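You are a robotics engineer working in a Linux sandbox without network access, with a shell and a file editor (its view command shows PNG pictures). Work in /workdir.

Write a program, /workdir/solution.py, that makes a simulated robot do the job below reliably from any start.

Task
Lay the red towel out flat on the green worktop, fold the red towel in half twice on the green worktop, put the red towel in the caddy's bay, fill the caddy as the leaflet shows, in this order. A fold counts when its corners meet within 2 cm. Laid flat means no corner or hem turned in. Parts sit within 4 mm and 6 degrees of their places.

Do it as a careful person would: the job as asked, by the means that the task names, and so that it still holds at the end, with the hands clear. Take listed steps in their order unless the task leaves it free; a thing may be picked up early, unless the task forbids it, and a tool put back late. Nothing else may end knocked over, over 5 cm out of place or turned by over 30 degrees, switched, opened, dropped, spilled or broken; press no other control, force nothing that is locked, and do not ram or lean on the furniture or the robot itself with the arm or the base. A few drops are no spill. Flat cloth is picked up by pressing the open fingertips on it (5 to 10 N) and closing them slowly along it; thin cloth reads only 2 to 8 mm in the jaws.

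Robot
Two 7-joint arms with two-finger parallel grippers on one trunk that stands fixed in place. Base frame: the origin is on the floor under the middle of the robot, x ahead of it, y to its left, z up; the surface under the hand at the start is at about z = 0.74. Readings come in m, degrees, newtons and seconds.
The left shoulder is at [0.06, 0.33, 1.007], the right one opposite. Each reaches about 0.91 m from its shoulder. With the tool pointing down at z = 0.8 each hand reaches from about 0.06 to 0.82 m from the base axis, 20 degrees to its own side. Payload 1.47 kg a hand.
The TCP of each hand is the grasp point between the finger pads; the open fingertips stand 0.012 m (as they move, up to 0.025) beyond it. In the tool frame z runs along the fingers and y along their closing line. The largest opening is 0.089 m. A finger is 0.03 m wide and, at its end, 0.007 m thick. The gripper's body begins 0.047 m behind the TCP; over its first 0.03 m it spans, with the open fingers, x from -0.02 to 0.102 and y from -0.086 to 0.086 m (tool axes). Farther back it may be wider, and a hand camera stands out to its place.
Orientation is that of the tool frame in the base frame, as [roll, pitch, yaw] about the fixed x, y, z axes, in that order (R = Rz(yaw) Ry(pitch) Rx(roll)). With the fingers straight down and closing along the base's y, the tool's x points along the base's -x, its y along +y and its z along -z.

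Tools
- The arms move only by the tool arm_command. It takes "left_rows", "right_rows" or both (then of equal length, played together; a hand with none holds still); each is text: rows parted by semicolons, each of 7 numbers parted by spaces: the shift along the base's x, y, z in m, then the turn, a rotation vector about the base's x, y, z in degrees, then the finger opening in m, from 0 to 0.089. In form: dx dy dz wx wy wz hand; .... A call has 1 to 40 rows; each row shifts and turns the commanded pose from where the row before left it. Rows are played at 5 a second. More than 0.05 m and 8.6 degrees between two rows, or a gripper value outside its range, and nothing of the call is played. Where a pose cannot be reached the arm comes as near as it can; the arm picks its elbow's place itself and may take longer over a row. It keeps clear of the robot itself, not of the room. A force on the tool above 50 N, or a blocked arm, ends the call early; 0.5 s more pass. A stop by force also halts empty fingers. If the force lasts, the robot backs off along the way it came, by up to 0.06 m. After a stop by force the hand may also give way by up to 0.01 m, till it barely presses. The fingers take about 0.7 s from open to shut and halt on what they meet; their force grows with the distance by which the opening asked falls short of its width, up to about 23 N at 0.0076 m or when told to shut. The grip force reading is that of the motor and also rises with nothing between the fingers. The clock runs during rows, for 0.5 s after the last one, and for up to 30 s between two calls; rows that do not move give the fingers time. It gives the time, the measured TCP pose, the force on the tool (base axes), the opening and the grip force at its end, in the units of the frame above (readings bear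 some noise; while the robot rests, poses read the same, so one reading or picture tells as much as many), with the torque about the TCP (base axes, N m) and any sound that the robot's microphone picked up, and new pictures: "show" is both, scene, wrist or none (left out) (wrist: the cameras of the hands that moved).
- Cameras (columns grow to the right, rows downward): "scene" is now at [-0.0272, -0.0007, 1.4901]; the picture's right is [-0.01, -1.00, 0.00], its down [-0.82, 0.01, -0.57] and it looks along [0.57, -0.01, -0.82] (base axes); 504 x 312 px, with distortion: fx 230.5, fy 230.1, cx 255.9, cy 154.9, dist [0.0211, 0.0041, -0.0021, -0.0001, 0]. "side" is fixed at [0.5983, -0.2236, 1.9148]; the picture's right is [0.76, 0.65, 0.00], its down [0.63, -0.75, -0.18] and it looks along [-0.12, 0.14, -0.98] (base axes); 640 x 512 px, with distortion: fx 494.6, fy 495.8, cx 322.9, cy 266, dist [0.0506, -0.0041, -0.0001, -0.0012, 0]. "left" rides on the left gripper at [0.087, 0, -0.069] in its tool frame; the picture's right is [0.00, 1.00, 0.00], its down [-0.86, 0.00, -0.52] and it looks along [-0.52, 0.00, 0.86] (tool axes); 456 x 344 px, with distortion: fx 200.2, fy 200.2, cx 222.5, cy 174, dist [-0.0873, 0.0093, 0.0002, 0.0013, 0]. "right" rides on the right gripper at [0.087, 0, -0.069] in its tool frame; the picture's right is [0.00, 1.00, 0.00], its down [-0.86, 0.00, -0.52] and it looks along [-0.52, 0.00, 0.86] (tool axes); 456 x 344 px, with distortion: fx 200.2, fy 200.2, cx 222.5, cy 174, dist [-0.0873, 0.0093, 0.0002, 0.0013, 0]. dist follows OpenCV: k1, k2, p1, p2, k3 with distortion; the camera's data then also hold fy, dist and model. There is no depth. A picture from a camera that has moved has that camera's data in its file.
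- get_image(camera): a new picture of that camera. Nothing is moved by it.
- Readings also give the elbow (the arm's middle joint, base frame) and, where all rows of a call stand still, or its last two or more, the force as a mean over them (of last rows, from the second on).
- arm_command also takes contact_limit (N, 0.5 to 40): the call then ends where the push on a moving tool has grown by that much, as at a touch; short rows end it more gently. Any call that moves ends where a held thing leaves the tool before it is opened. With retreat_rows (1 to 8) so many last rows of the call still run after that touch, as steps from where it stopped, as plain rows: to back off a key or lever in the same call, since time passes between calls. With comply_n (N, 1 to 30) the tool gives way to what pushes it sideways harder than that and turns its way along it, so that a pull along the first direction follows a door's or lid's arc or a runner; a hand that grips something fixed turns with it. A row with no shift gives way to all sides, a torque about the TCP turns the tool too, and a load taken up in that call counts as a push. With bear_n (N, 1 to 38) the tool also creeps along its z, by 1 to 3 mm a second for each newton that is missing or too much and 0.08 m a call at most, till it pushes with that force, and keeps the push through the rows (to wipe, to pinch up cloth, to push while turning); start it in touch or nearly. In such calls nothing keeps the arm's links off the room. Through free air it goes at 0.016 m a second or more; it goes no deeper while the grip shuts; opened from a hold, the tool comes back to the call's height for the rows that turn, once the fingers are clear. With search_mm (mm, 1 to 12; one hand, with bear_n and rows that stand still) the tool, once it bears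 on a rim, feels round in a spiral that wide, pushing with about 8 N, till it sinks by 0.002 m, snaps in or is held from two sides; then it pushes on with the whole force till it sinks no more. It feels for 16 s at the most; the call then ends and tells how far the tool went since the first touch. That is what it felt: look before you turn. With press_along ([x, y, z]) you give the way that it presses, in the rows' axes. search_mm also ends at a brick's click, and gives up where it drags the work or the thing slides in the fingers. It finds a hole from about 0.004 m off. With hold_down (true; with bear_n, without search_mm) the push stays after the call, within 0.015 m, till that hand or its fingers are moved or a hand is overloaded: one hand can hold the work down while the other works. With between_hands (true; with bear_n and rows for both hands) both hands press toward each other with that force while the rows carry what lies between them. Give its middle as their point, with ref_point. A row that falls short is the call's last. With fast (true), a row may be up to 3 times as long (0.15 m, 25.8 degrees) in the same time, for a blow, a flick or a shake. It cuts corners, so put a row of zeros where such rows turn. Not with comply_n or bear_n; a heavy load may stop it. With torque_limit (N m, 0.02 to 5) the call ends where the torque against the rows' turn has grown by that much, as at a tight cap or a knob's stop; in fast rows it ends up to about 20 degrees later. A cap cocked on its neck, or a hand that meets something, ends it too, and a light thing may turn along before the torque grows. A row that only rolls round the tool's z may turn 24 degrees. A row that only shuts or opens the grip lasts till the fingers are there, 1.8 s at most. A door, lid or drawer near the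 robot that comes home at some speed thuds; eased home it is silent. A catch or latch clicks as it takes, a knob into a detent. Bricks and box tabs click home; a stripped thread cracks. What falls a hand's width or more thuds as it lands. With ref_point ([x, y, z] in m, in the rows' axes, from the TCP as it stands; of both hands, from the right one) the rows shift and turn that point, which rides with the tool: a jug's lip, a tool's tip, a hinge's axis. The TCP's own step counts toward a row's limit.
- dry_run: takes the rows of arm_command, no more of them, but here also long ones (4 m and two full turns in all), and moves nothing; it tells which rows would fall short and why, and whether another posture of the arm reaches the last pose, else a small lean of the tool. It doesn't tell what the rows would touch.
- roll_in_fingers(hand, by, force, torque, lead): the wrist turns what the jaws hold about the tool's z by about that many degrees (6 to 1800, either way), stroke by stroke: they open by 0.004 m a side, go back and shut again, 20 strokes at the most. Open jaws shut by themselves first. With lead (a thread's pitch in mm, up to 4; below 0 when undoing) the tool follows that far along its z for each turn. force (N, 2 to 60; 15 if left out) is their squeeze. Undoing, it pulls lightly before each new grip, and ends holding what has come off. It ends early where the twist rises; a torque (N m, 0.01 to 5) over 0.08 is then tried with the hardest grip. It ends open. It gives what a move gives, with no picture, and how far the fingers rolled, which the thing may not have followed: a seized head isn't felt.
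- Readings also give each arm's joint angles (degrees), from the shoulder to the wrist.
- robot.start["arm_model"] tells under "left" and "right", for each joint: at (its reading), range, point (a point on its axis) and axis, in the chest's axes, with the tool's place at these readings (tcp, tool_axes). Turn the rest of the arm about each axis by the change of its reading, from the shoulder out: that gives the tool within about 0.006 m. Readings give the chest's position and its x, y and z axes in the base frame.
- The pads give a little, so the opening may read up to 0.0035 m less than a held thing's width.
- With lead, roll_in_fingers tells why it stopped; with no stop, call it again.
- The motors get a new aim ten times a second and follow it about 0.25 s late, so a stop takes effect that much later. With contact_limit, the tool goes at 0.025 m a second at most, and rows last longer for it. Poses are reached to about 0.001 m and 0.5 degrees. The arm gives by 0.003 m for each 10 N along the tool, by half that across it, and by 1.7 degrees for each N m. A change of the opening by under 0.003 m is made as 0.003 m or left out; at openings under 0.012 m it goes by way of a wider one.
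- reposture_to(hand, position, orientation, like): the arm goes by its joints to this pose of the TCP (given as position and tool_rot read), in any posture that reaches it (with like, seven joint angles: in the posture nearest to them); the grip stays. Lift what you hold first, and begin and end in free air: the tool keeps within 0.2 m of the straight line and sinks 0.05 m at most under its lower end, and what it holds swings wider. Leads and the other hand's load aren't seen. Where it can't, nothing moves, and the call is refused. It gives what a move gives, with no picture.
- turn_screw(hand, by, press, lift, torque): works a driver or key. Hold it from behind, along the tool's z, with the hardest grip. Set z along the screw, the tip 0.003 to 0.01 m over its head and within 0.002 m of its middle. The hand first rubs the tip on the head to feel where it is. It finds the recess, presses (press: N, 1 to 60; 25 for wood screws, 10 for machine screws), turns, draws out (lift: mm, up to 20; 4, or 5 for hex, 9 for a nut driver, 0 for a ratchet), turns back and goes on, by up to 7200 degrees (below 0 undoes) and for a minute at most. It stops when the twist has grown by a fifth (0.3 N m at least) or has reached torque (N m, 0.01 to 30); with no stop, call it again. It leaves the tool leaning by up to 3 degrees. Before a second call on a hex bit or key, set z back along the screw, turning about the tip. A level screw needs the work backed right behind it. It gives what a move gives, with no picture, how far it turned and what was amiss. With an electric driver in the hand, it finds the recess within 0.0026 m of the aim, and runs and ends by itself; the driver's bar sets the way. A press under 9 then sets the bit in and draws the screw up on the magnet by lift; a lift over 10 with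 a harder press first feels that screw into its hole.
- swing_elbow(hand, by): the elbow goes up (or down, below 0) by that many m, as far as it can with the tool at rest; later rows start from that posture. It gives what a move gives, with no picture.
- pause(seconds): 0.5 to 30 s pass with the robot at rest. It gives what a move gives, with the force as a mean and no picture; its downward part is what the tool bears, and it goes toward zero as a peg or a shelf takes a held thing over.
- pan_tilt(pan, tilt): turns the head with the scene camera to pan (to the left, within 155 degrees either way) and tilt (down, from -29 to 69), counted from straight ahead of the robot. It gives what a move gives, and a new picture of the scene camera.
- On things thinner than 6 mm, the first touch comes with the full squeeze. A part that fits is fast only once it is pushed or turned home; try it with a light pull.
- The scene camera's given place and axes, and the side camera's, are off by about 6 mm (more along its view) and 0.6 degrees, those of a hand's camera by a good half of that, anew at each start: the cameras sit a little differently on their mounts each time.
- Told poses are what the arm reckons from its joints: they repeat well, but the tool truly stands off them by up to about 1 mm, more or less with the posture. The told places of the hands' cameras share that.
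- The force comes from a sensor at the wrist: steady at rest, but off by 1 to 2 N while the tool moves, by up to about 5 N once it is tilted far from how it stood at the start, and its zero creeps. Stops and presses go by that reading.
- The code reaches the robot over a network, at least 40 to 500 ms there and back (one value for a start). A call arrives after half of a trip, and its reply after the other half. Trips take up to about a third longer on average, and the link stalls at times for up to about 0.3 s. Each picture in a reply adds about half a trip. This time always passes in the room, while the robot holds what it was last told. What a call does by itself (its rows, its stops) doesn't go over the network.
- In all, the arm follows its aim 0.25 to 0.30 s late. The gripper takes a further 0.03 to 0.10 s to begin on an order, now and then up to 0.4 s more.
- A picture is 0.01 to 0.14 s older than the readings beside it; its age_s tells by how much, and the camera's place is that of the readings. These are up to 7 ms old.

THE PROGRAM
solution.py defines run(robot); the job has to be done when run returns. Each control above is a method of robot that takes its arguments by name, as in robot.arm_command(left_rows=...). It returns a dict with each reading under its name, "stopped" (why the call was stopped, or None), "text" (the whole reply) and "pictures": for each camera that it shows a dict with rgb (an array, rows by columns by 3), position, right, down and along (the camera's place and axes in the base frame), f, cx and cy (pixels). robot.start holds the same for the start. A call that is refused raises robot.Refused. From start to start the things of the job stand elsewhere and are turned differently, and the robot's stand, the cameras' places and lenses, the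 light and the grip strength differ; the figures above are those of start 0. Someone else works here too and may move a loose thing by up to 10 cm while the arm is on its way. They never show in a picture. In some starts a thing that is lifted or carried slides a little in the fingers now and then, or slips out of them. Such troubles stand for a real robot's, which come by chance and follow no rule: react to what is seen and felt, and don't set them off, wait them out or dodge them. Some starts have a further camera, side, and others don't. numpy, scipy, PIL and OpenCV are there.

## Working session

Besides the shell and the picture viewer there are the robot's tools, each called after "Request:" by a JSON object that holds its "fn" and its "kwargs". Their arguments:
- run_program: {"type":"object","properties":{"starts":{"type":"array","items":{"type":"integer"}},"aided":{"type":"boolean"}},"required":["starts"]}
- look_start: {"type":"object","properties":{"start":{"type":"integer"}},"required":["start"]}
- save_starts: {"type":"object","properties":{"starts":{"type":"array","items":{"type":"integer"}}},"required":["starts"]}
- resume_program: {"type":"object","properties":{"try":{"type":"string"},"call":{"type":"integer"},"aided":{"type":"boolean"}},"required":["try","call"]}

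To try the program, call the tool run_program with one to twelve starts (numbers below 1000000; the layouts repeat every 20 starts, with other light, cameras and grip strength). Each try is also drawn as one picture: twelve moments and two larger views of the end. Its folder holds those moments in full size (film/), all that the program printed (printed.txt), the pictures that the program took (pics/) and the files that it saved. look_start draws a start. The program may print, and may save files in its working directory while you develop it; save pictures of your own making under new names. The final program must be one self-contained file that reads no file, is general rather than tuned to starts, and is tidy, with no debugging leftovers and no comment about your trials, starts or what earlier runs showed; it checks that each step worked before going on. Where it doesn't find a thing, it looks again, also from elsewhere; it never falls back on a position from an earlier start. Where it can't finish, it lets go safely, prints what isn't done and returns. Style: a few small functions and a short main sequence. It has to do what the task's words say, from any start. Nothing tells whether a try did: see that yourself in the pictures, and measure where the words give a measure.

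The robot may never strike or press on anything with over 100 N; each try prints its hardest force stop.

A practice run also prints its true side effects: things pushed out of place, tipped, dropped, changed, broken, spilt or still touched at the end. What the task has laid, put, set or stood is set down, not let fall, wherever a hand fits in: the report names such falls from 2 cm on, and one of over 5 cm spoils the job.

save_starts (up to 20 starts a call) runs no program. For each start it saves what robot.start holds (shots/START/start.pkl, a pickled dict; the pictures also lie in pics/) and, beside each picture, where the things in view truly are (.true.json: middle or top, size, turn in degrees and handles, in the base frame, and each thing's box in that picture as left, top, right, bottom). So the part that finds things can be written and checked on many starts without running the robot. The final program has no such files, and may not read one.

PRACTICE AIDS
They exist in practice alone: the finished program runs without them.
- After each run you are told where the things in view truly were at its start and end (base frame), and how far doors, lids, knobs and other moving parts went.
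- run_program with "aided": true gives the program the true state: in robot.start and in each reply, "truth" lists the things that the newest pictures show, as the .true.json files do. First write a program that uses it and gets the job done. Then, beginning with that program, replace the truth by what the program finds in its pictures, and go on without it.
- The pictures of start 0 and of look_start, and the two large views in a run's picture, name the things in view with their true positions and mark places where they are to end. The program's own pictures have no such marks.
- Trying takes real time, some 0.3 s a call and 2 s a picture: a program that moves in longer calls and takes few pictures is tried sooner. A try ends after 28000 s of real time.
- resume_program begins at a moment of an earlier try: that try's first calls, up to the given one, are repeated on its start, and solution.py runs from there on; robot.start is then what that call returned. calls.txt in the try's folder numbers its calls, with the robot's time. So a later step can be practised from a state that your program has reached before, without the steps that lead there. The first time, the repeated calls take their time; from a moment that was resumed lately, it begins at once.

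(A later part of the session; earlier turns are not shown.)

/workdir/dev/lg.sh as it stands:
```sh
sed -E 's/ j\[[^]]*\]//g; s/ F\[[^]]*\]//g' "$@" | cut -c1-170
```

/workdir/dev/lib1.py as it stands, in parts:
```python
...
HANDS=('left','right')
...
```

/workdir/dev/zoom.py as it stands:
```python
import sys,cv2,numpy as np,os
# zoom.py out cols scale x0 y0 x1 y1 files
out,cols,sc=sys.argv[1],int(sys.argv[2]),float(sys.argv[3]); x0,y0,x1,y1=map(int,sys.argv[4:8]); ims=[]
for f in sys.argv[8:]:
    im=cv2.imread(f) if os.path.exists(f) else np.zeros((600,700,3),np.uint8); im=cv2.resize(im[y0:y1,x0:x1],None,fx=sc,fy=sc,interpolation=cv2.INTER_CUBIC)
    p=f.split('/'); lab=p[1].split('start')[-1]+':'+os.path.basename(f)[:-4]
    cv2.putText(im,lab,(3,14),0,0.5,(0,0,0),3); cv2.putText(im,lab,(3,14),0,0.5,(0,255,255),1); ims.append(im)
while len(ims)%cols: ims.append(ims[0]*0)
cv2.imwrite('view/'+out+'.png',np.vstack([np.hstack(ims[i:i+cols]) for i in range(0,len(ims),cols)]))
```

View /workdir/view/a.png

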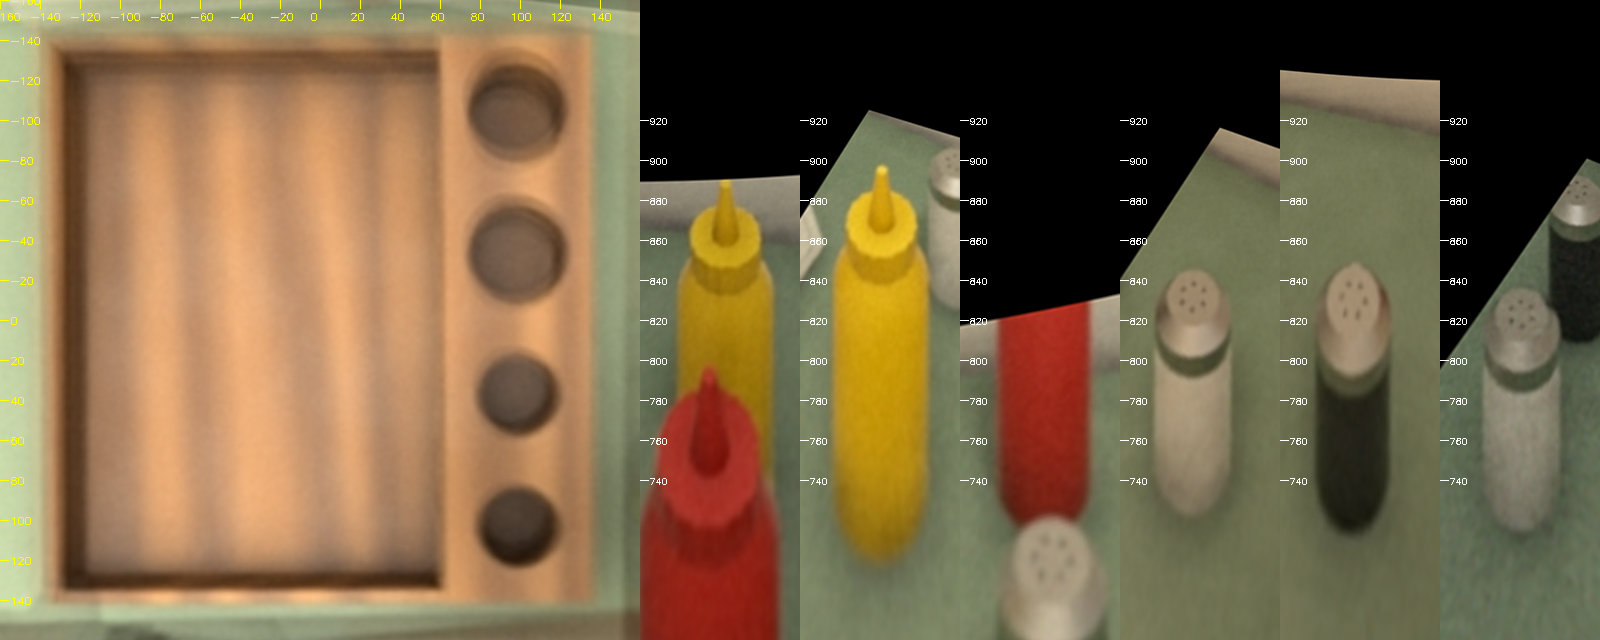

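```bash
cd /workdir && cat > dev/v5.py <<'E'
import sys; sys.path.insert(0,'dev')
from lib1 import *
for s in range(20):
    r=pickle.load(open(f'shots/{s}/start.pkl','rb'))
    print(s,*[f"{np.round(r[h+'_position'],2)} {np.round(r[h+'_tool_rot']).astype(int)} {np.round(r[h+'_joint angles']).astype(int)}" for h in HANDS], np.round(r['pictures']['scene']['position'],2))
print([k for k in r])
E
python3 dev/v5.py | sed 's/  */ /g'; python3 dev/zoom.py a 6 2.2 0 110 135 260 runs/005_start{0,1,4,7,8,10}/c2.png; cat runs/005_start0/calls.txt | head -8 | cut -c1-200
```

```text
0 [0.46 0.08 1.03] [-180 0 180] [ 29 -2 3 109 0 73 -148] [ 0.45 -0.33 1. ] [ 180 0 -180] [ 70 -36 -56 127 -30 77 -153] [-0.03 -0. 1.49]
1 [ 0.46 -0.01 1.07] [180 0 180] [ 26 10 16 88 -3 82 -138] [ 0.2 -0.59 1.07] [ 180 0 -180] [-90 -39 19 132 12 86 104] [-0.03 -0.01 1.49]
2 [0.46 0.03 1.08] [ 180 0 -180] [ 26 5 11 92 -1 83 -142] [ 0.47 -0.35 0.98] [-180 0 -180] [ 76 -35 -65 124 -33 75 -155] [-0.02 0. 1.49]
3 [0.46 0.08 0.99] [ 180 0 -180] [ 28 -1 4 115 0 66 -148] [ 0.47 -0.44 1.07] [180 0 180] [-63 -14 42 110 9 81 157] [-0.02 0. 1.49]
4 [ 0.46 -0. 1.06] [ 180 0 -180] [ 27 9 14 92 -2 80 -139] [ 0.2 -0.59 1.06] [-180 0 180] [-61 -36 -1 134 -1 83 118] [0.04 0.42 1.77]
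5 [ 0.46 -0.01 1.02] [-180 0 -180] [ 29 10 13 95 -2 75 -138] [ 0.43 -0.47 1.05] [ 180 0 -180] [-65 -20 37 119 12 78 148] [-0.02 -0. 1.49]
6 [0.39 0.03 1.09] [ 180 0 -180] [ 43 -7 -1 105 0 82 -138] [ 0.46 -0.44 1.02] [-180 0 180] [-77 -21 53 119 17 74 150] [-0.03 -0.01 1.49]
7 [0.39 0.07 1.08] [180 0 180] [ 34 -12 4 111 1 81 -142] [ 0.39 -0.25 1.05] [ 180 0 -180] [ 74 -42 -43 128 -28 86 -139] [-0.03 0.01 1.48]
8 [ 0.46 -0.02 1.04] [-180 0 -180] [ 31 10 11 92 -2 77 -138] [ 0.23 -0.69 1. ] [-180 0 180] [-83 -15 16 127 4 68 111] [ 0.11 -0.66 1.76]
9 [ 0.46 -0.01 1.07] [-180 0 180] [ 31 10 10 86 -2 83 -138] [ 0.19 -0.71 1.06] [ 180 0 -180] [-69 -15 -3 117 -1 78 109] [-0.03 -0.01 1.49]
10 [0.39 0.03 1.05] [ 180 0 -180] [ 32 -6 10 110 1 76 -138] [ 0.23 -0.7 1.02] [-180 0 -180] [-64 -15 -2 123 0 72 115] [-0.02 -0.01 1.49]
11 [0.49 0.09 1.02] [180 0 180] [ 13 3 16 104 -1 73 -151] [ 0.48 -0.36 1.01] [180 0 180] [ 73 -30 -64 119 -27 77 -161] [-0.03 -0. 1.49]
12 [0.46 0.05 1. ] [-180 0 -180] [ 27 2 8 109 0 69 -145] [ 0.4 -0.22 1.09] [-180 0 -180] [ 78 -36 -44 118 -24 89 -139] [-0.03 0.01 1.49]
13 [0.39 0.04 1.09] [180 0 180] [ 40 -8 1 105 0 83 -139] [ 0.21 -0.59 1.08] [-180 0 180] [-59 -36 -1 131 0 85 120] [-0.02 -0. 1.5 ]
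14 [0.46 0. 1.05] [ 180 0 -180] [ 31 8 9 94 -1 78 -140] [ 0.18 -0.6 1.02] [ 180 0 -180] [-75 -37 8 140 5 77 110] [-0.16 0.44 2.03]
15 [0.46 0. 1.05] [ 180 0 -180] [ 26 8 14 94 -2 78 -140] [ 0.24 -0.69 1. ] [ 180 0 -180] [-62 -15 -1 126 0 69 118] [-0.02 -0. 1.5 ]
16 [0.39 0.06 1.05] [180 0 180] [ 33 -10 6 114 1 76 -141] [ 0.37 -0.39 1.07] [ 180 0 -180] [-58 -40 33 127 20 88 147] [0.18 0.15 1.87]
17 [0.57 0.02 0.99] [-180 0 -180] [ 10 27 28 80 -12 76 -141] [ 0.2 -0.59 1.08] [-180 0 -180] [-60 -36 0 130 0 86 119] [-0.15 0.51 1.49]
18 [ 0.46 -0.03 1.05] [ 180 0 -180] [ 32 12 12 88 -2 80 -136] [ 0.48 -0.46 1.08] [-180 0 -180] [-61 -11 40 107 7 81 157] [-0.12 0.44 2.03]
19 [0.56 0.02 1.01] [180 0 180] [ 12 23 26 82 -10 77 -142] [ 0.44 -0.42 1.08] [-180 0 -180] [-69 -27 44 116 18 85 150] [-0.03 -0.01 1.49]
['stopped', 'text', 'time_s', 'left_position', 'left_tool_rot', 'left_force', 'left_moment', 'left_grip_width', 'left_finger_force', 'left_joint angles', 'left_elbow', 'right_position', 'right_tool_rot', 'right_force', 'right_moment', 'right_grip_width', 'right_finger_force', 'right_joint angles', 'right_elbow', 'chest position', 'chest axes', 'head pan, tilt', 'pictures', 'arm_model']
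1 6.6 s arm_command
2 6.9 s get_image
3 7.5 s get_image
4 9.1 s arm_command
5 9.5 s get_image
6 10.0 s get_image
7 14.1 s arm_command
8 14.4 s get_image
```

View /workdir/view/a.png

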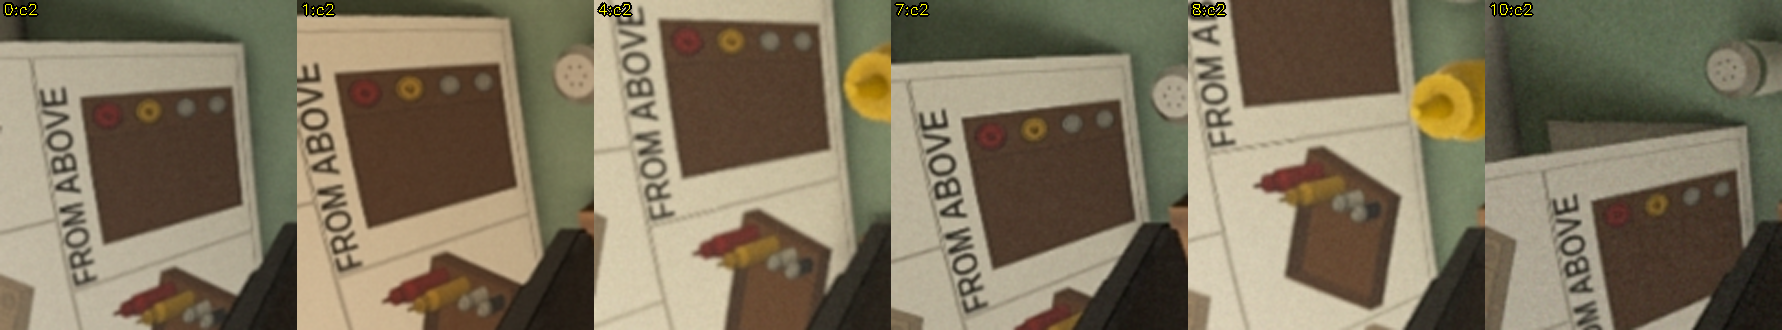

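```bash
cd /workdir && mkdir -p src && cat > src/a_base.py <<'E'
"""Lay a towel flat, fold it twice, stow it in the caddy's bay and fill the caddy's holes.

A hand's pose is the array [x, y, z, heading, lean x, lean y, opening]: the heading is the
bearing from the TCP to the hand's camera, the lean is how far the fingers point off the vertical.
"""
import os, pickle, time  #DEV
from collections import namedtuple

import cv2
import numpy as np
from scipy import ndimage, optimize
from scipy.spatial.transform import Rotation

LEFT, RIGHT = "left", "right"
SHOULDER = {LEFT: np.array([0.06, 0.33, 1.007]), RIGHT: np.array([0.06, -0.33, 1.007])}
OPEN = 0.089
TABLE = 0.74
np.set_printoptions(precision=3, suppress=True, linewidth=200)  #DEV
def log(*a):  #DEV
    with open('log.txt', 'a') as f: print(*a, file=f)  #DEV


class Failed(Exception):
    """A step did not work out."""


# ---------------------------------------------------------------- geometry

def unit(degrees):
    return np.array([np.cos(np.radians(degrees)), np.sin(np.radians(degrees))])


def bearing(vector):
    return np.degrees(np.arctan2(vector[1], vector[0]))


def wrap(degrees, period=360.0):
    return (degrees + period / 2) % period - period / 2


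def length(vector):
    return np.linalg.norm(vector, axis=-1)


def turned(points, degrees):
    return np.asarray(points) @ np.array([unit(degrees), unit(degrees + 90)])


def pose(xy, z, heading, opening, lean=(0, 0)):
    return np.array([xy[0], xy[1], z, heading, lean[0], lean[1], opening], float)


def changed(old, shift=(0, 0, 0), z=None, heading=None, lean=None, opening=None):
    new = old.copy()
    new[:len(shift)] += shift
    for index, value in ((2, z), (3, heading), (slice(4, 6), lean), (6, opening)):
        if value is not None:
            new[index] = value
    return new


def attitude(p):
    return Rotation.from_rotvec([p[5], -p[4], 0], degrees=True) * Rotation.from_euler("xz", [180, p[3]], degrees=True)


def azimuth(hand, xy):
    return bearing(np.asarray(xy)[:2] - SHOULDER[hand][:2])


def stretch(hand, p):
    """Distance from the shoulder to the wrist that a pose asks for."""
    outward = np.append(unit(azimuth(hand, p)), 0)
    along = attitude(p).apply([0, 0, 1])
    across = outward - along * (outward @ along)
    return length(p[:3] - 0.247 * along - 0.076 * across / length(across) - SHOULDER[hand])


def in_reach(hand, p):
    """The pose, leant away from the shoulder as far as its reach needs."""
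    for extra in range(61):
        leant = changed(p, lean=p[4:6] + extra * unit(azimuth(hand, p)))
        if stretch(hand, leant) < 0.635:
            break
    return leant


# ---------------------------------------------------------------- arms

class Arms:
    """Moves the hands through poses and takes their pictures."""

    def __init__(self, robot):
        self.robot = robot
        self.state = robot.start
        self.opening = {LEFT: OPEN, RIGHT: OPEN}
        self.camera_shift = {LEFT: np.zeros(3), RIGHT: np.zeros(3)}
        self.n = 0; self.things = {}  #DEV
        for h in self.opening:  #DEV
            self.opening[h] = 0.0 if self.state[h + '_finger_force'] > 8 else min(OPEN, self.state[h + '_grip_width'])  #DEV

    def at(self, hand):
        turn = Rotation.from_euler("xyz", self.state[hand + "_tool_rot"], degrees=True)
        along = turn.apply([0, 0, 1])
        lean = unit(bearing(along)) * np.degrees(np.arccos(np.clip(-along[2], -1, 1)))
        heading = bearing((Rotation.from_rotvec([-lean[1], lean[0], 0], degrees=True) * turn).apply([1, 0, 0]))
        place = self.state[hand + "_position"]
        wound = azimuth(hand, place) + self.state[hand + "_joint angles"][6] * (1 if hand == LEFT else -1)
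        return pose(place, place[2], wound + wrap(heading - wound), self.opening[hand], lean)

    def width(self, hand):
        return self.state[hand + "_grip_width"]

    def move(self, paths, step=0.045, rest=0, **options):
        """Go through each hand's list of poses, leg by leg together; tells why it stopped, if it did."""
        paths = {hand: np.vstack([self.at(hand), path]) for hand, path in paths.items()}
        rows = {hand: [] for hand in paths}
        for leg in range(len(next(iter(paths.values()))) - 1):
            spans = [path[leg + 1] - path[leg] for path in paths.values()]
            count = max(max(length(s[:3]) / step, (abs(s[3]) + length(s[4:6])) / 8, 1) for s in spans)
            for hand, path in paths.items():
                poses = np.linspace(path[leg], path[leg + 1], int(np.ceil(count)) + 1)
                rows[hand] += [[*(b[:3] - a[:3]), *(attitude(b) * attitude(a).inv()).as_rotvec(degrees=True), b[6]]
                               for a, b in zip(poses, poses[1:])]
        return self.play({hand: r + [[0] * 6 + r[-1][6:]] * rest for hand, r in rows.items()}, **options)

    def play(self, rows, **options):
        for first in range(0, len(next(iter(rows.values()))), 40):
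            part = {hand: r[first:first + 40] for hand, r in rows.items()}
            texts = {hand + "_rows": ";".join(" ".join(f"{v:.5f}" for v in row) for row in r) for hand, r in part.items()}
            t0 = self.state['time_s']  #DEV
            self.state = self.robot.arm_command(**texts, **options)
            self.opening.update({hand: r[-1][6] for hand, r in part.items()})
            self.n += 1; s = self.state  #DEV
            short = [l[:130] for l in s['text'].split('\n') if 'out of reach' in l or 'sound' in l or 'clear of' in l or 'first touch' in l]  #DEV
            log(f"#{self.n} t={s['time_s']:.1f} ({s['time_s']-t0:.1f})", *[f"{h[0].upper()} {self.at(h)[:3]} {self.at(h)[3:6].round().astype(int)} F{s[h+'_force']} w{s[h+'_grip_width']} j{np.round(s[h+'_joint angles']).astype(int)}" for h in rows], (s['stopped'] or '')[:110], *short)  #DEV
            if self.state["stopped"]:
                break
        return self.state["stopped"]

    def unwind(self, hand, p):
        """Go by the joints to a pose, with the elbow up and the wrist in the middle of its range."""
        swing = azimuth(hand, p) * (-1 if hand == LEFT else 1)
        self.state = self.robot.reposture_to(hand=hand, position=list(p[:3]), like=[swing, -30, 0, 135, 0, 60, swing],
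                                             orientation=list(attitude(p).as_euler("xyz", degrees=True)))
        self.n += 1; log(f"#{self.n} t={self.state['time_s']:.1f} reposture", hand, self.state[hand + '_joint angles'], self.state['stopped'])  #DEV

    def look(self, hand):
        reply = self.robot.get_image(camera=hand)
        self.n += 1; self.things.update({t['name']: t for t in reply.get('truth') or []})  #DEV
        pickle.dump({'pic': reply['pictures'][hand], 'truth': dict(self.things), 'at': self.at(hand), 'hand': hand, 'shift': self.camera_shift[hand], 'width': self.width(hand)}, open(f'p{self.n:03d}.pkl', 'wb'))  #DEV
        t = self.things.get('red towel'); log(f'#{self.n} look', hand, *([np.round(np.array(t['own_corners']) * 1000).astype(int).tolist(), t['lies_open']] if t else []))  #DEV
        return View(reply["pictures"][hand], attitude(self.at(hand)).apply(self.camera_shift[hand]))
E
cat > dev/x1.py <<'E'

class View:
    def __init__(s,*a): pass
def run(robot):
    A=Arms(robot); L,R=LEFT,RIGHT
    home={L:(0.33,0.28),R:(0.33,-0.33)}
    A.move({h:[changed(A.at(h),z=1.1),changed(pose(home[h],1.15,0,OPEN),heading=A.at(h)[3])] for h in home})
    for h in home:
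        A.unwind(h,pose(home[h],1.2,0,OPEN,(25,0))); A.look(h)
    T=A.things
    for t in robot.start['truth']: T.setdefault(t['name'],t)
    tx,ty,_=T['green worktop']['top']; front=tx-0.28
    k=np.array(T['barbecue caddy']['centre'][:2])
    # leaflet
    A.move({R:[in_reach(R,pose((tx-0.17,ty-0.36),1.08,0,OPEN,(65,0)))],L:[pose((front+0.17,ty+0.1),0.95,0,OPEN),pose((front+0.17,ty+0.1),0.80,0,OPEN)]},) if False else None
    A.move({R:[pose((tx-0.1,ty-0.36),1.05,0,OPEN,(60,0))]}); A.look(R)
    A.move({L:[pose((front+0.17,ty+0.13),1.0,0,OPEN),pose((front+0.17,ty+0.13),0.83,0,OPEN)]}); A.look(L)
    A.move({L:[pose((0.33,0.35),1.1,0,OPEN)],R:[pose((front+0.17,ty+0.06),1.1,0,OPEN)]})
    A.move({R:[pose((front+0.17,ty+0.1),0.83,0,OPEN)]}); A.look(R)
    A.move({R:[pose((front+0.12,ty+0.06),1.05,0,OPEN),in_reach(R,pose(k-(0.07,0),1.03,0,OPEN,(20,0)))]}); A.look(R)
    A.move({R:[in_reach(R,pose((front+0.1,ty-0.47),1.08,0,OPEN,(20,0)))]}); A.look(R)
    n=int(os.getcwd().split('start')[-1])
    for i,name in enumerate(['ketchup bottle','mustard bottle','salt pot','pepper pot']):
        tall=i<2; zg=(0.848 if n%2 else 0.853) if tall else 0.808; w=0.072 if tall else 0.063
        c=np.array(T[name]['centre'][:2]); be=90 if c[0]<tx else 140
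        A.move({R:[changed(A.at(R),z=1.0),pose(c,0.99,be,OPEN),pose(c,0.95,be,OPEN)]}); A.look(R)
        c2=np.array(T[name]['centre'][:2])
        if length(c2-c)>0.003: log('MOVED',name,c,c2); A.move({R:[pose(c2,0.95,be,OPEN)]}); A.look(R)
        c=np.array(T[name]['centre'][:2])
        A.move({R:[pose(c,0.92,be,w),pose(c,zg+0.02,be,w)]},step=0.03)
        A.move({R:[pose(c,zg,be,w)]},contact_limit=5)
        A.move({R:[changed(A.at(R),opening=0)]},rest=1)
        A.look(R)
        A.move({R:[changed(A.at(R),(0,0,0.045))]},step=0.02); A.look(R)
        kk=T['barbecue caddy']; hole=np.array(kk['centre'][:2])+turned([0.099,0.105-0.07*i],kk['yaw'])
        hole=hole+(unit(40*n)*0.0025 if (n+i)%2 else 0)
        away=kk['yaw']-90; b2=[90,90,150,150][i] if abs(wrap(away-180))<45 else 90
        zc=zg+0.18
        if A.move({R:[changed(A.at(R),z=zc),pose(hole,zc,b2,0),pose(hole,zg+0.05,b2,0)]}): log('STOP',name)
        A.look(R); log(name,T[name]['centre'],T[name]['tilt'],hole)
        if A.width(R)<0.02:
            A.move({R:[changed(A.at(R),z=1.0,opening=OPEN)]}); continue
        A.move({R:[pose(hole,zg+0.042,b2,0)]})
        s=A.move({R:[pose(hole,zg+0.002,b2,0)]},contact_limit=4,step=0.01)
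        if A.at(R)[2]>zg+0.015:
            A.play({R:[[0]*7]*3},bear_n=8,search_mm=5); log(A.state['text'][-300:])
            A.move({R:[changed(A.at(R),z=zg+0.002)]},contact_limit=4,step=0.01)
        A.move({R:[changed(A.at(R),opening=w)]},rest=1)
        A.move({R:[changed(A.at(R),z=0.95),changed(A.at(R),z=0.98,opening=OPEN)]}); A.look(R); log(name,T[name]['centre'],T[name]['tilt'])
    A.move({R:[in_reach(R,pose(k-(0.07,0),1.05,0,OPEN,(20,0)))]}); A.look(R)
E
cat src/a_base.py dev/x1.py > solution.py
```

```text
(no output)
```

Request:
{"fn": "run_program", "kwargs": {"starts": [2,3,5,6,9,11,12,13,14,15,17,18], "aided": true}}

```text
start 2: the program ran to its end; ended at 108 s after 72 calls; force stops 0; side effects: none; picture: runs/019_start2/film.png
truly, at the start (base frame, m): red towel middle [0.57, 0.378, 0.758], its own corners [[0.543, 0.437, 0.741], [0.489, 0.319, 0.745], [0.586, 0.237, 0.741], [0.718, 0.403, 0.741]], 32% lying open; green worktop top [0.61, 0.0, 0.74], turned 90.0 degrees; caddy's bay top [0.507, -0.226, 0.746], turned -87.0 degrees; barbecue caddy middle [0.509, -0.26, 0.757], turned -87.0 degrees; ketchup bottle middle [0.487, -0.582, 0.818], turned -137.0 degrees; mustard bottle middle [0.615, -0.574, 0.818], turned 15.0 degrees; salt pot middle [0.402, -0.536, 0.781], turned 69.0 degrees; pepper pot middle [0.527, -0.498, 0.781], turned -164.0 degrees; leaflet middle [0.773, -0.336, 0.873], turned -90.0 degrees
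truly, at the end (base frame, m): red towel middle [0.57, 0.378, 0.758], its own corners [[0.543, 0.437, 0.741], [0.489, 0.319, 0.745], [0.586, 0.237, 0.741], [0.718, 0.403, 0.741]], 32% lying open; green worktop top [0.61, 0.0, 0.74], turned 90.0 degrees; caddy's bay top [0.507, -0.226, 0.746], turned -87.0 degrees; barbecue caddy middle [0.509, -0.26, 0.757], turned -87.0 degrees; ketchup bottle middle [0.62, -0.354, 0.824], turned -136.0 degrees; mustard bottle middle [0.548, -0.358, 0.824], turned -34.0 degrees; salt pot middle [0.45, -0.424, 0.781], turned 124.0 degrees; pepper pot middle [0.412, -0.364, 0.787], turned -105.0 degrees; leaflet middle [0.773, -0.336, 0.873], turned -90.0 degrees

start 3: the program ran to its end; ended at 148 s after 82 calls; force stops 0; side effects: none; picture: runs/019_start3/film.png
truly, at the start (base frame, m): red towel middle [0.557, 0.456, 0.757], its own corners [[0.528, 0.535, 0.741], [0.451, 0.417, 0.741], [0.555, 0.313, 0.741], [0.725, 0.423, 0.741]], 34% lying open; green worktop top [0.56, 0.0, 0.74], turned 90.0 degrees; caddy's bay top [0.465, -0.241, 0.746], turned -87.0 degrees; barbecue caddy middle [0.466, -0.275, 0.757], turned -87.0 degrees; ketchup bottle middle [0.433, -0.594, 0.818], turned 78.0 degrees; mustard bottle middle [0.336, -0.513, 0.818], turned -176.0 degrees; salt pot middle [0.457, -0.489, 0.781], turned -4.0 degrees; pepper pot middle [0.558, -0.584, 0.781], turned 102.0 degrees; leaflet middle [0.729, -0.355, 0.873], turned -89.0 degrees
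truly, at the end (base frame, m): red towel middle [0.557, 0.456, 0.757], its own corners [[0.528, 0.535, 0.741], [0.451, 0.417, 0.741], [0.555, 0.313, 0.741], [0.725, 0.423, 0.741]], 34% lying open; green worktop top [0.56, 0.0, 0.74], turned 90.0 degrees; caddy's bay top [0.465, -0.241, 0.746], turned -87.0 degrees; barbecue caddy middle [0.467, -0.275, 0.757], turned -87.0 degrees; ketchup bottle middle [0.575, -0.368, 0.824], turned 78.0 degrees; mustard bottle middle [0.505, -0.372, 0.824], turned -176.0 degrees; salt pot middle [0.434, -0.375, 0.787], turned 56.0 degrees; pepper pot middle [0.368, -0.38, 0.787], turned 162.0 degrees; leaflet middle [0.729, -0.355, 0.873], turned -89.0 degrees

start 5: the program ran to its end; ended at 148 s after 82 calls; force stops 0; side effects: none; picture: runs/019_start5/film.png
truly, at the start (base frame, m): red towel middle [0.605, 0.319, 0.757], its own corners [[0.588, 0.396, 0.741], [0.486, 0.282, 0.742], [0.6, 0.181, 0.741], [0.759, 0.323, 0.741]], 33% lying open; green worktop top [0.61, -0.05, 0.74], turned 90.0 degrees; caddy's bay top [0.512, -0.293, 0.746], turned -91.0 degrees; barbecue caddy middle [0.511, -0.327, 0.757], turned -91.0 degrees; ketchup bottle middle [0.63, -0.543, 0.818], turned -96.0 degrees; mustard bottle middle [0.473, -0.615, 0.818], turned 59.0 degrees; salt pot middle [0.565, -0.631, 0.781], turned 80.0 degrees; pepper pot middle [0.539, -0.517, 0.781], turned 92.0 degrees; leaflet middle [0.784, -0.39, 0.873], turned -90.0 degrees
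truly, at the end (base frame, m): red towel middle [0.605, 0.319, 0.757], its own corners [[0.588, 0.396, 0.741], [0.486, 0.282, 0.742], [0.6, 0.181, 0.741], [0.759, 0.323, 0.741]], 33% lying open; green worktop top [0.61, -0.05, 0.74], turned 90.0 degrees; caddy's bay top [0.51, -0.294, 0.746], turned -91.0 degrees; barbecue caddy middle [0.51, -0.328, 0.757], turned -91.0 degrees; ketchup bottle middle [0.613, -0.43, 0.824], turned -146.0 degrees; mustard bottle middle [0.542, -0.428, 0.824], turned 59.0 degrees; salt pot middle [0.472, -0.428, 0.787], turned 140.0 degrees; pepper pot middle [0.404, -0.428, 0.787], turned 154.0 degrees; leaflet middle [0.784, -0.39, 0.873], turned -90.0 degrees

start 6: the program ran to its end; ended at 101 s after 66 calls; force stops 0; side effects: none; picture: runs/019_start6/film.png
truly, at the start (base frame, m): red towel middle [0.546, 0.381, 0.757], its own corners [[0.506, 0.434, 0.741], [0.43, 0.304, 0.741], [0.553, 0.225, 0.741], [0.695, 0.439, 0.741]], 35% lying open; green worktop top [0.56, -0.05, 0.74], turned 90.0 degrees; caddy's bay top [0.463, -0.212, 0.746], turned -89.0 degrees; barbecue caddy middle [0.463, -0.246, 0.757], turned -89.0 degrees; ketchup bottle middle [0.455, -0.509, 0.818], turned 122.0 degrees; mustard bottle middle [0.392, -0.653, 0.818], turned -141.0 degrees; salt pot middle [0.474, -0.661, 0.781], turned -30.0 degrees; pepper pot middle [0.573, -0.514, 0.781], turned 95.0 degrees; leaflet middle [0.734, -0.39, 0.873], turned -90.0 degrees
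truly, at the end (base frame, m): red towel middle [0.546, 0.381, 0.757], its own corners [[0.506, 0.434, 0.741], [0.43, 0.304, 0.741], [0.553, 0.225, 0.741], [0.695, 0.439, 0.741]], 35% lying open; green worktop top [0.56, -0.05, 0.74], turned 90.0 degrees; caddy's bay top [0.463, -0.212, 0.746], turned -89.0 degrees; barbecue caddy middle [0.463, -0.246, 0.757], turned -89.0 degrees; ketchup bottle middle [0.569, -0.343, 0.824], turned 122.0 degrees; mustard bottle middle [0.322, -0.699, 0.764], turned 118.0 degrees; salt pot middle [0.475, -0.661, 0.781], turned -33.0 degrees; pepper pot middle [0.578, -0.507, 0.781], turned 97.0 degrees; leaflet middle [0.734, -0.39, 0.873], turned -90.0 degrees

start 9: the program ran to its end; ended at 130 s after 82 calls; force stops 0; side effects: none; picture: runs/019_start9/film.png
truly, at the start (base frame, m): red towel middle [0.417, 0.257, 0.759], its own corners [[0.351, 0.308, 0.741], [0.337, 0.15, 0.741], [0.509, 0.174, 0.741], [0.535, 0.375, 0.741]], 32% lying open; green worktop top [0.46, -0.1, 0.74], turned 90.0 degrees; caddy's bay top [0.345, -0.265, 0.746], turned -87.0 degrees; barbecue caddy middle [0.347, -0.299, 0.757], turned -87.0 degrees; ketchup bottle middle [0.308, -0.537, 0.818], turned 100.0 degrees; mustard bottle middle [0.375, -0.609, 0.818], turned 76.0 degrees; salt pot middle [0.482, -0.538, 0.781], turned 148.0 degrees; pepper pot middle [0.326, -0.692, 0.781], turned 61.0 degrees
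truly, at the end (base frame, m): red towel middle [0.417, 0.257, 0.759], its own corners [[0.351, 0.308, 0.741], [0.337, 0.15, 0.741], [0.509, 0.174, 0.741], [0.535, 0.375, 0.741]], 32% lying open; green worktop top [0.46, -0.1, 0.74], turned 90.0 degrees; caddy's bay top [0.346, -0.265, 0.746], turned -87.0 degrees; barbecue caddy middle [0.347, -0.299, 0.757], turned -87.0 degrees; ketchup bottle middle [0.456, -0.393, 0.824], turned 101.0 degrees; mustard bottle middle [0.386, -0.396, 0.824], turned 78.0 degrees; salt pot middle [0.316, -0.4, 0.787], turned 158.0 degrees; pepper pot middle [0.248, -0.404, 0.787], turned 118.0 degrees; leaflet middle [0.634, -0.44, 0.873], turned -90.0 degrees

start 11: the program ran to its end; ended at 132 s after 84 calls; force stops 0; side effects: none; picture: runs/019_start11/film.png
truly, at the start (base frame, m): red towel middle [0.485, 0.474, 0.756], its own corners [[0.452, 0.539, 0.741], [0.383, 0.419, 0.745], [0.487, 0.331, 0.741], [0.667, 0.466, 0.741]], 36% lying open; green worktop top [0.51, 0.0, 0.74], turned 90.0 degrees; caddy's bay top [0.401, -0.184, 0.746], turned -95.0 degrees; barbecue caddy middle [0.398, -0.218, 0.757], turned -95.0 degrees; ketchup bottle middle [0.387, -0.423, 0.818], turned -17.0 degrees; mustard bottle middle [0.404, -0.585, 0.818], turned -141.0 degrees; salt pot middle [0.503, -0.452, 0.781], turned -97.0 degrees; pepper pot middle [0.494, -0.591, 0.781], turned -114.0 degrees; leaflet middle [0.684, -0.34, 0.873], turned -90.0 degrees
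truly, at the end (base frame, m): red towel middle [0.485, 0.474, 0.756], its own corners [[0.452, 0.539, 0.741], [0.383, 0.419, 0.745], [0.487, 0.331, 0.741], [0.667, 0.466, 0.741]], 36% lying open; green worktop top [0.51, 0.0, 0.74], turned 90.0 degrees; caddy's bay top [0.401, -0.184, 0.746], turned -95.0 degrees; barbecue caddy middle [0.398, -0.218, 0.757], turned -95.0 degrees; ketchup bottle middle [0.493, -0.326, 0.824], turned -16.0 degrees; mustard bottle middle [0.422, -0.321, 0.824], turned -141.0 degrees; salt pot middle [0.353, -0.312, 0.787], turned -38.0 degrees; pepper pot middle [0.285, -0.307, 0.787], turned -57.0 degrees; leaflet middle [0.684, -0.34, 0.873], turned -90.0 degrees

start 12: the program ran to its end; ended at 160 s after 84 calls; force stops 0; side effects: none; picture: runs/019_start12/film.png
truly, at the start (base frame, m): red towel middle [0.523, 0.395, 0.756], its own corners [[0.462, 0.449, 0.741], [0.446, 0.302, 0.741], [0.613, 0.292, 0.741], [0.666, 0.489, 0.741]], 34% lying open; green worktop top [0.56, 0.05, 0.74], turned 90.0 degrees; caddy's bay top [0.456, -0.18, 0.746], turned -93.0 degrees; barbecue caddy middle [0.454, -0.214, 0.757], turned -93.0 degrees; ketchup bottle middle [0.444, -0.554, 0.818], turned -80.0 degrees; mustard bottle middle [0.433, -0.45, 0.818], turned 172.0 degrees; salt pot middle [0.536, -0.424, 0.781], turned -120.0 degrees; pepper pot middle [0.327, -0.501, 0.781], turned -82.0 degrees; leaflet middle [0.73, -0.274, 0.873], turned -90.0 degrees
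truly, at the end (base frame, m): red towel middle [0.523, 0.395, 0.756], its own corners [[0.462, 0.449, 0.741], [0.446, 0.302, 0.741], [0.613, 0.292, 0.741], [0.666, 0.489, 0.741]], 34% lying open; green worktop top [0.56, 0.05, 0.74], turned 90.0 degrees; caddy's bay top [0.451, -0.182, 0.746], turned -93.0 degrees; barbecue caddy middle [0.449, -0.216, 0.757], turned -93.0 degrees; ketchup bottle middle [0.545, -0.32, 0.824], turned -80.0 degrees; mustard bottle middle [0.476, -0.315, 0.824], turned 171.0 degrees; salt pot middle [0.407, -0.313, 0.787], turned -60.0 degrees; pepper pot middle [0.338, -0.309, 0.787], turned -19.0 degrees; leaflet middle [0.73, -0.274, 0.873], turned -90.0 degrees

start 13: the program ran to its end; ended at 139 s after 82 calls; force stops 0; side effects: none; picture: runs/019_start13/film.png
truly, at the start (base frame, m): red towel middle [0.636, 0.329, 0.757], its own corners [[0.572, 0.376, 0.741], [0.568, 0.236, 0.741], [0.712, 0.212, 0.741], [0.807, 0.415, 0.741]], 35% lying open; green worktop top [0.66, -0.05, 0.74], turned 90.0 degrees; caddy's bay top [0.568, -0.23, 0.746], turned -97.0 degrees; barbecue caddy middle [0.564, -0.264, 0.757], turned -97.0 degrees; ketchup bottle middle [0.502, -0.673, 0.818], turned -18.0 degrees; mustard bottle middle [0.444, -0.602, 0.818], turned -175.0 degrees; salt pot middle [0.656, -0.513, 0.781], turned -95.0 degrees; pepper pot middle [0.431, -0.472, 0.781], turned -17.0 degrees
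truly, at the end (base frame, m): red towel middle [0.636, 0.329, 0.757], its own corners [[0.572, 0.376, 0.741], [0.568, 0.236, 0.741], [0.712, 0.212, 0.741], [0.807, 0.415, 0.741]], 35% lying open; green worktop top [0.66, -0.05, 0.74], turned 90.0 degrees; caddy's bay top [0.567, -0.224, 0.746], turned -98.0 degrees; barbecue caddy middle [0.562, -0.258, 0.757], turned -98.0 degrees; ketchup bottle middle [0.65, -0.37, 0.824], turned -18.0 degrees; mustard bottle middle [0.581, -0.361, 0.824], turned -177.0 degrees; salt pot middle [0.511, -0.349, 0.787], turned -40.0 degrees; pepper pot middle [0.444, -0.341, 0.787], turned 43.0 degrees; leaflet middle [0.834, -0.39, 0.873], turned -90.0 degrees

start 14: the program ran to its end; ended at 171 s after 84 calls; force stops 0; side effects: none; picture: runs/019_start14/film.png
truly, at the start (base frame, m): red towel middle [0.505, 0.402, 0.757], its own corners [[0.456, 0.449, 0.741], [0.416, 0.357, 0.75], [0.579, 0.285, 0.741], [0.656, 0.476, 0.741]], 33% lying open; green worktop top [0.51, -0.05, 0.74], turned 90.0 degrees; caddy's bay top [0.404, -0.221, 0.746], turned -102.0 degrees; barbecue caddy middle [0.397, -0.254, 0.757], turned -102.0 degrees; ketchup bottle middle [0.288, -0.48, 0.818], turned -152.0 degrees; mustard bottle middle [0.402, -0.519, 0.818], turned -57.0 degrees; salt pot middle [0.321, -0.585, 0.781], turned -44.0 degrees; pepper pot middle [0.436, -0.624, 0.781], turned 158.0 degrees
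truly, at the end (base frame, m): red towel middle [0.505, 0.402, 0.757], its own corners [[0.456, 0.449, 0.741], [0.416, 0.357, 0.75], [0.579, 0.285, 0.741], [0.656, 0.476, 0.741]], 33% lying open; green worktop top [0.51, -0.05, 0.74], turned 90.0 degrees; caddy's bay top [0.397, -0.222, 0.746], turned -102.0 degrees; barbecue caddy middle [0.389, -0.255, 0.757], turned -102.0 degrees; ketchup bottle middle [0.47, -0.373, 0.824], turned -146.0 degrees; mustard bottle middle [0.401, -0.36, 0.824], turned -56.0 degrees; salt pot middle [0.333, -0.345, 0.787], turned 21.0 degrees; pepper pot middle [0.266, -0.33, 0.787], turned -136.0 degrees; leaflet middle [0.682, -0.356, 0.873], turned -90.0 degrees

start 15: the program ran to its end; ended at 138 s after 84 calls; force stops 0; side effects: none; picture: runs/019_start15/film.png
truly, at the start (base frame, m): red towel middle [0.66, 0.312, 0.757], its own corners [[0.624, 0.391, 0.741], [0.568, 0.255, 0.742], [0.686, 0.185, 0.741], [0.804, 0.343, 0.741]], 31% lying open; green worktop top [0.66, -0.1, 0.74], turned 90.0 degrees; caddy's bay top [0.541, -0.271, 0.746], turned -91.0 degrees; barbecue caddy middle [0.541, -0.305, 0.757], turned -91.0 degrees; ketchup bottle middle [0.502, -0.676, 0.818], turned -179.0 degrees; mustard bottle middle [0.548, -0.515, 0.818], turned -57.0 degrees; salt pot middle [0.647, -0.497, 0.781], turned -50.0 degrees; pepper pot middle [0.47, -0.562, 0.781], turned 12.0 degrees
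truly, at the end (base frame, m): red towel middle [0.66, 0.312, 0.757], its own corners [[0.624, 0.391, 0.741], [0.568, 0.255, 0.742], [0.686, 0.185, 0.741], [0.804, 0.343, 0.741]], 31% lying open; green worktop top [0.66, -0.1, 0.74], turned 90.0 degrees; caddy's bay top [0.54, -0.274, 0.746], turned -91.0 degrees; barbecue caddy middle [0.54, -0.308, 0.757], turned -91.0 degrees; ketchup bottle middle [0.643, -0.409, 0.824], turned 180.0 degrees; mustard bottle middle [0.573, -0.407, 0.824], turned -56.0 degrees; salt pot middle [0.499, -0.407, 0.787], turned 6.0 degrees; pepper pot middle [0.435, -0.405, 0.787], turned 72.0 degrees; leaflet middle [0.822, -0.41, 0.873], turned -89.0 degrees

start 17: the program ran to its end; ended at 136 s after 78 calls; force stops 0; side effects: none; picture: runs/019_start17/film.png
truly, at the start (base frame, m): red towel middle [0.529, 0.376, 0.759], its own corners [[0.499, 0.439, 0.741], [0.441, 0.332, 0.773], [0.554, 0.245, 0.741], [0.669, 0.412, 0.741]], 29% lying open; green worktop top [0.61, -0.05, 0.74], turned 90.0 degrees; caddy's bay top [0.503, -0.246, 0.746], turned -94.0 degrees; barbecue caddy middle [0.5, -0.28, 0.757], turned -94.0 degrees; ketchup bottle middle [0.553, -0.493, 0.818], turned -137.0 degrees; mustard bottle middle [0.378, -0.523, 0.818], turned -136.0 degrees; salt pot middle [0.608, -0.574, 0.781], turned -27.0 degrees; pepper pot middle [0.529, -0.592, 0.781], turned 21.0 degrees
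truly, at the end (base frame, m): red towel middle [0.529, 0.376, 0.759], its own corners [[0.499, 0.439, 0.741], [0.441, 0.332, 0.773], [0.554, 0.245, 0.741], [0.669, 0.412, 0.741]], 29% lying open; green worktop top [0.61, -0.05, 0.74], turned 90.0 degrees; caddy's bay top [0.507, -0.246, 0.746], turned -94.0 degrees; barbecue caddy middle [0.505, -0.28, 0.757], turned -94.0 degrees; ketchup bottle middle [0.601, -0.387, 0.824], turned -132.0 degrees; mustard bottle middle [0.531, -0.382, 0.824], turned -138.0 degrees; salt pot middle [0.629, -0.536, 0.759], turned 84.0 degrees; pepper pot middle [0.393, -0.371, 0.787], turned 80.0 degrees; leaflet middle [0.779, -0.423, 0.873], turned -90.0 degrees

start 18: the program ran to its end; ended at 134 s after 84 calls; force stops 0; side effects: none; picture: runs/019_start18/film.png
truly, at the start (base frame, m): red towel middle [0.547, 0.271, 0.758], its own corners [[0.525, 0.339, 0.741], [0.443, 0.228, 0.743], [0.547, 0.119, 0.741], [0.706, 0.265, 0.741]], 32% lying open; green worktop top [0.56, -0.1, 0.74], turned 90.0 degrees; caddy's bay top [0.508, -0.367, 0.746], turned 177.0 degrees; barbecue caddy middle [0.474, -0.365, 0.757], turned 177.0 degrees; ketchup bottle middle [0.533, -0.56, 0.818], turned -79.0 degrees; mustard bottle middle [0.473, -0.696, 0.818], turned 105.0 degrees; salt pot middle [0.468, -0.564, 0.781], turned 99.0 degrees; pepper pot middle [0.36, -0.676, 0.781], turned 166.0 degrees; leaflet middle [0.734, -0.44, 0.873], turned -90.0 degrees
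truly, at the end (base frame, m): red towel middle [0.547, 0.271, 0.758], its own corners [[0.525, 0.339, 0.741], [0.443, 0.228, 0.743], [0.547, 0.119, 0.741], [0.706, 0.265, 0.741]], 32% lying open; green worktop top [0.56, -0.1, 0.74], turned 90.0 degrees; caddy's bay top [0.508, -0.367, 0.746], turned 177.0 degrees; barbecue caddy middle [0.474, -0.365, 0.757], turned 177.0 degrees; ketchup bottle middle [0.369, -0.464, 0.824], turned -79.0 degrees; mustard bottle middle [0.373, -0.392, 0.824], turned 104.0 degrees; salt pot middle [0.378, -0.322, 0.787], turned 99.0 degrees; pepper pot middle [0.383, -0.255, 0.787], turned 166.0 degrees; leaflet middle [0.734, -0.44, 0.873], turned -90.0 degrees
```

```bash
cd /workdir && sh dev/lg.sh runs/019_start3/log.txt | sed -n '9,48p' | sed 's/\[\[.*//' | cut -c1-260; grep -h -E "MOVED|STOP|left the" runs/019_*/log.txt | sed -E 's/ j\[[^]]*\]//' | cut -c1-250; grep -l -E "MOVED|STOP|left the" runs/019_*/log.txt
```

```text
#9 look left 
#10 t=24.6 (4.2) L [0.331 0.349 1.101] [0 0 0] w0.0887 R [0.45  0.059 1.101] [0 0 0] w0.0887 
#11 t=27.7 (3.1) R [0.451 0.101 0.83 ] [0 0 0] w0.0887 
#12 look right 
#13 t=32.1 (4.4) R [ 0.395 -0.276  1.03 ] [ 0 20  0] w0.0887 
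#14 look right 
#15 t=35.3 (3.2) R [ 0.381 -0.469  1.08 ] [ 0 20  0] w0.0887 
#16 look right 
#17 t=40.1 (4.8) R [ 0.434 -0.595  0.95 ] [90  0  0] w0.0887 
#18 look right 
#19 t=42.3 (2.2) R [ 0.433 -0.593  0.868] [90  0  0] w0.0715 
#20 t=44.0 (1.7) R [ 0.433 -0.594  0.849] [90  0  0] w0.0715 
#21 t=46.2 (2.2) R [ 0.433 -0.594  0.849] [90  0  0] w0.046 
#22 look right 
#23 t=48.4 (2.2) R [ 0.433 -0.593  0.892] [90  0  0] w0.046 
#24 look right 
#25 t=53.2 (4.8) R [ 0.575 -0.369  0.898] [90  0  0] w0.046 
#26 look right 
ketchup bottle [0.575, -0.368, 0.867] 1 [ 0.575 -0.366]
#27 t=54.9 (1.7) R [ 0.575 -0.366  0.89 ] [90  0  0] w0.046 
#28 t=57.5 (2.6) R [ 0.575 -0.367  0.856] [90  0  0] w0.046 stopped in row 4 (right hand): the force on the tool changed by as much as was asked; the commanded pose now l
#29 t=59.8 (2.3) R [ 0.575 -0.366  0.856] [90  0  0] w0.0715 
#30 t=61.5 (1.7) R [ 0.574 -0.365  0.981] [90  0  0] w0.0885 
#31 look right 
ketchup bottle [0.575, -0.368, 0.824] 0
#32 t=64.7 (3.2) R [ 0.336 -0.513  0.95 ] [90  0  0] w0.0885 
#33 look right 
#34 t=66.9 (2.2) R [ 0.336 -0.513  0.868] [90  0  0] w0.0725 
#35 t=69.1 (2.2) R [ 0.337 -0.513  0.85 ] [90  0  0] w0.0725 stopped in row 1 (right hand): the force on the tool changed by as much as was asked; the commanded pose now 
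#36 t=70.8 (1.7) R [ 0.337 -0.513  0.85 ] [90  0  0] w0.0467 
#37 look right 
#38 t=72.8 (2.0) R [ 0.336 -0.513  0.894] [90  0  0] w0.0467 
#39 look right 
#40 t=76.6 (3.8) R [ 0.507 -0.372  0.898] [90  0  0] w0.0467 
#41 look right 
mustard bottle [0.507, -0.372, 0.867] 1 [ 0.506 -0.372]
#42 t=78.2 (1.6) R [ 0.506 -0.372  0.89 ] [90  0  0] w0.0467 
#43 t=80.0 (1.8) R [ 0.505 -0.372  0.881] [90  0  0] w0.0467 stopped in row 3 (right hand): the force on the tool changed by as much as was asked; the commanded pose now 
#44 t=84.2 (4.2) R [ 0.503 -0.371  0.856] [90  0  0] w0.0467 stopped in row 3 (right hand): it sank and bears again, or is held from two sides; the commanded pose is now 
t touch: [-0.0027, 0.0005, -0.0255]
#59 t=109.4 (2.5) R [ 0.54  -0.481  0.988] [119   0   0] F[-0.5, -0.1, -0.3] w0.0 stopped in row 8 (right hand): the held thing left the tool; the commanded pose is now the measured one
STOP salt pot
#38 t=59.9 (1.6) R [ 0.614 -0.574  0.897] [140   0   0] F[-0.4, -0.2, 0.3] w0.0143 stopped in row 3 (right hand): the held thing left the tool; the commanded pose is now the measured one
#51 t=77.1 (3.2) R [ 0.468 -0.386  0.989] [141   0   0] F[-0.1, -0.1, 0.0] w0.0 stopped in row 11 (right hand): the held thing left the tool; the commanded pose is now the measured one
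STOP salt pot
#40 t=66.2 (2.0) R [ 0.396 -0.641  1.033] [90  0  0] F[-0.4, -0.3, 0.0] w0.0 stopped in row 5 (right hand): the held thing left the tool; the commanded pose is now the measured one
STOP mustard bottle
#49 t=77.0 (1.9) R [ 0.474 -0.661  0.854] [90  0  0] F[-0.3, 0.0, -0.1] w0.0056 stopped in row 3 (right hand): the held thing left the tool; the commanded pose is now the measured one
#60 t=92.6 (2.0) R [ 0.572 -0.513  0.854] [140   0   0] F[0.0, 0.0, 0.0] w0.0 stopped in row 3 (right hand): the held thing left the tool; the commanded pose is now the measured one
#62 t=93.9 (1.3) R [ 0.573 -0.514  0.889] [140   0   0] F[-0.2, -0.1, -0.1] w0.0 stopped in row 1 (right hand): the held thing left the tool; the commanded pose is now the measured one
STOP pepper pot
runs/019_start17/log.txt
runs/019_start2/log.txt
runs/019_start6/log.txt
```

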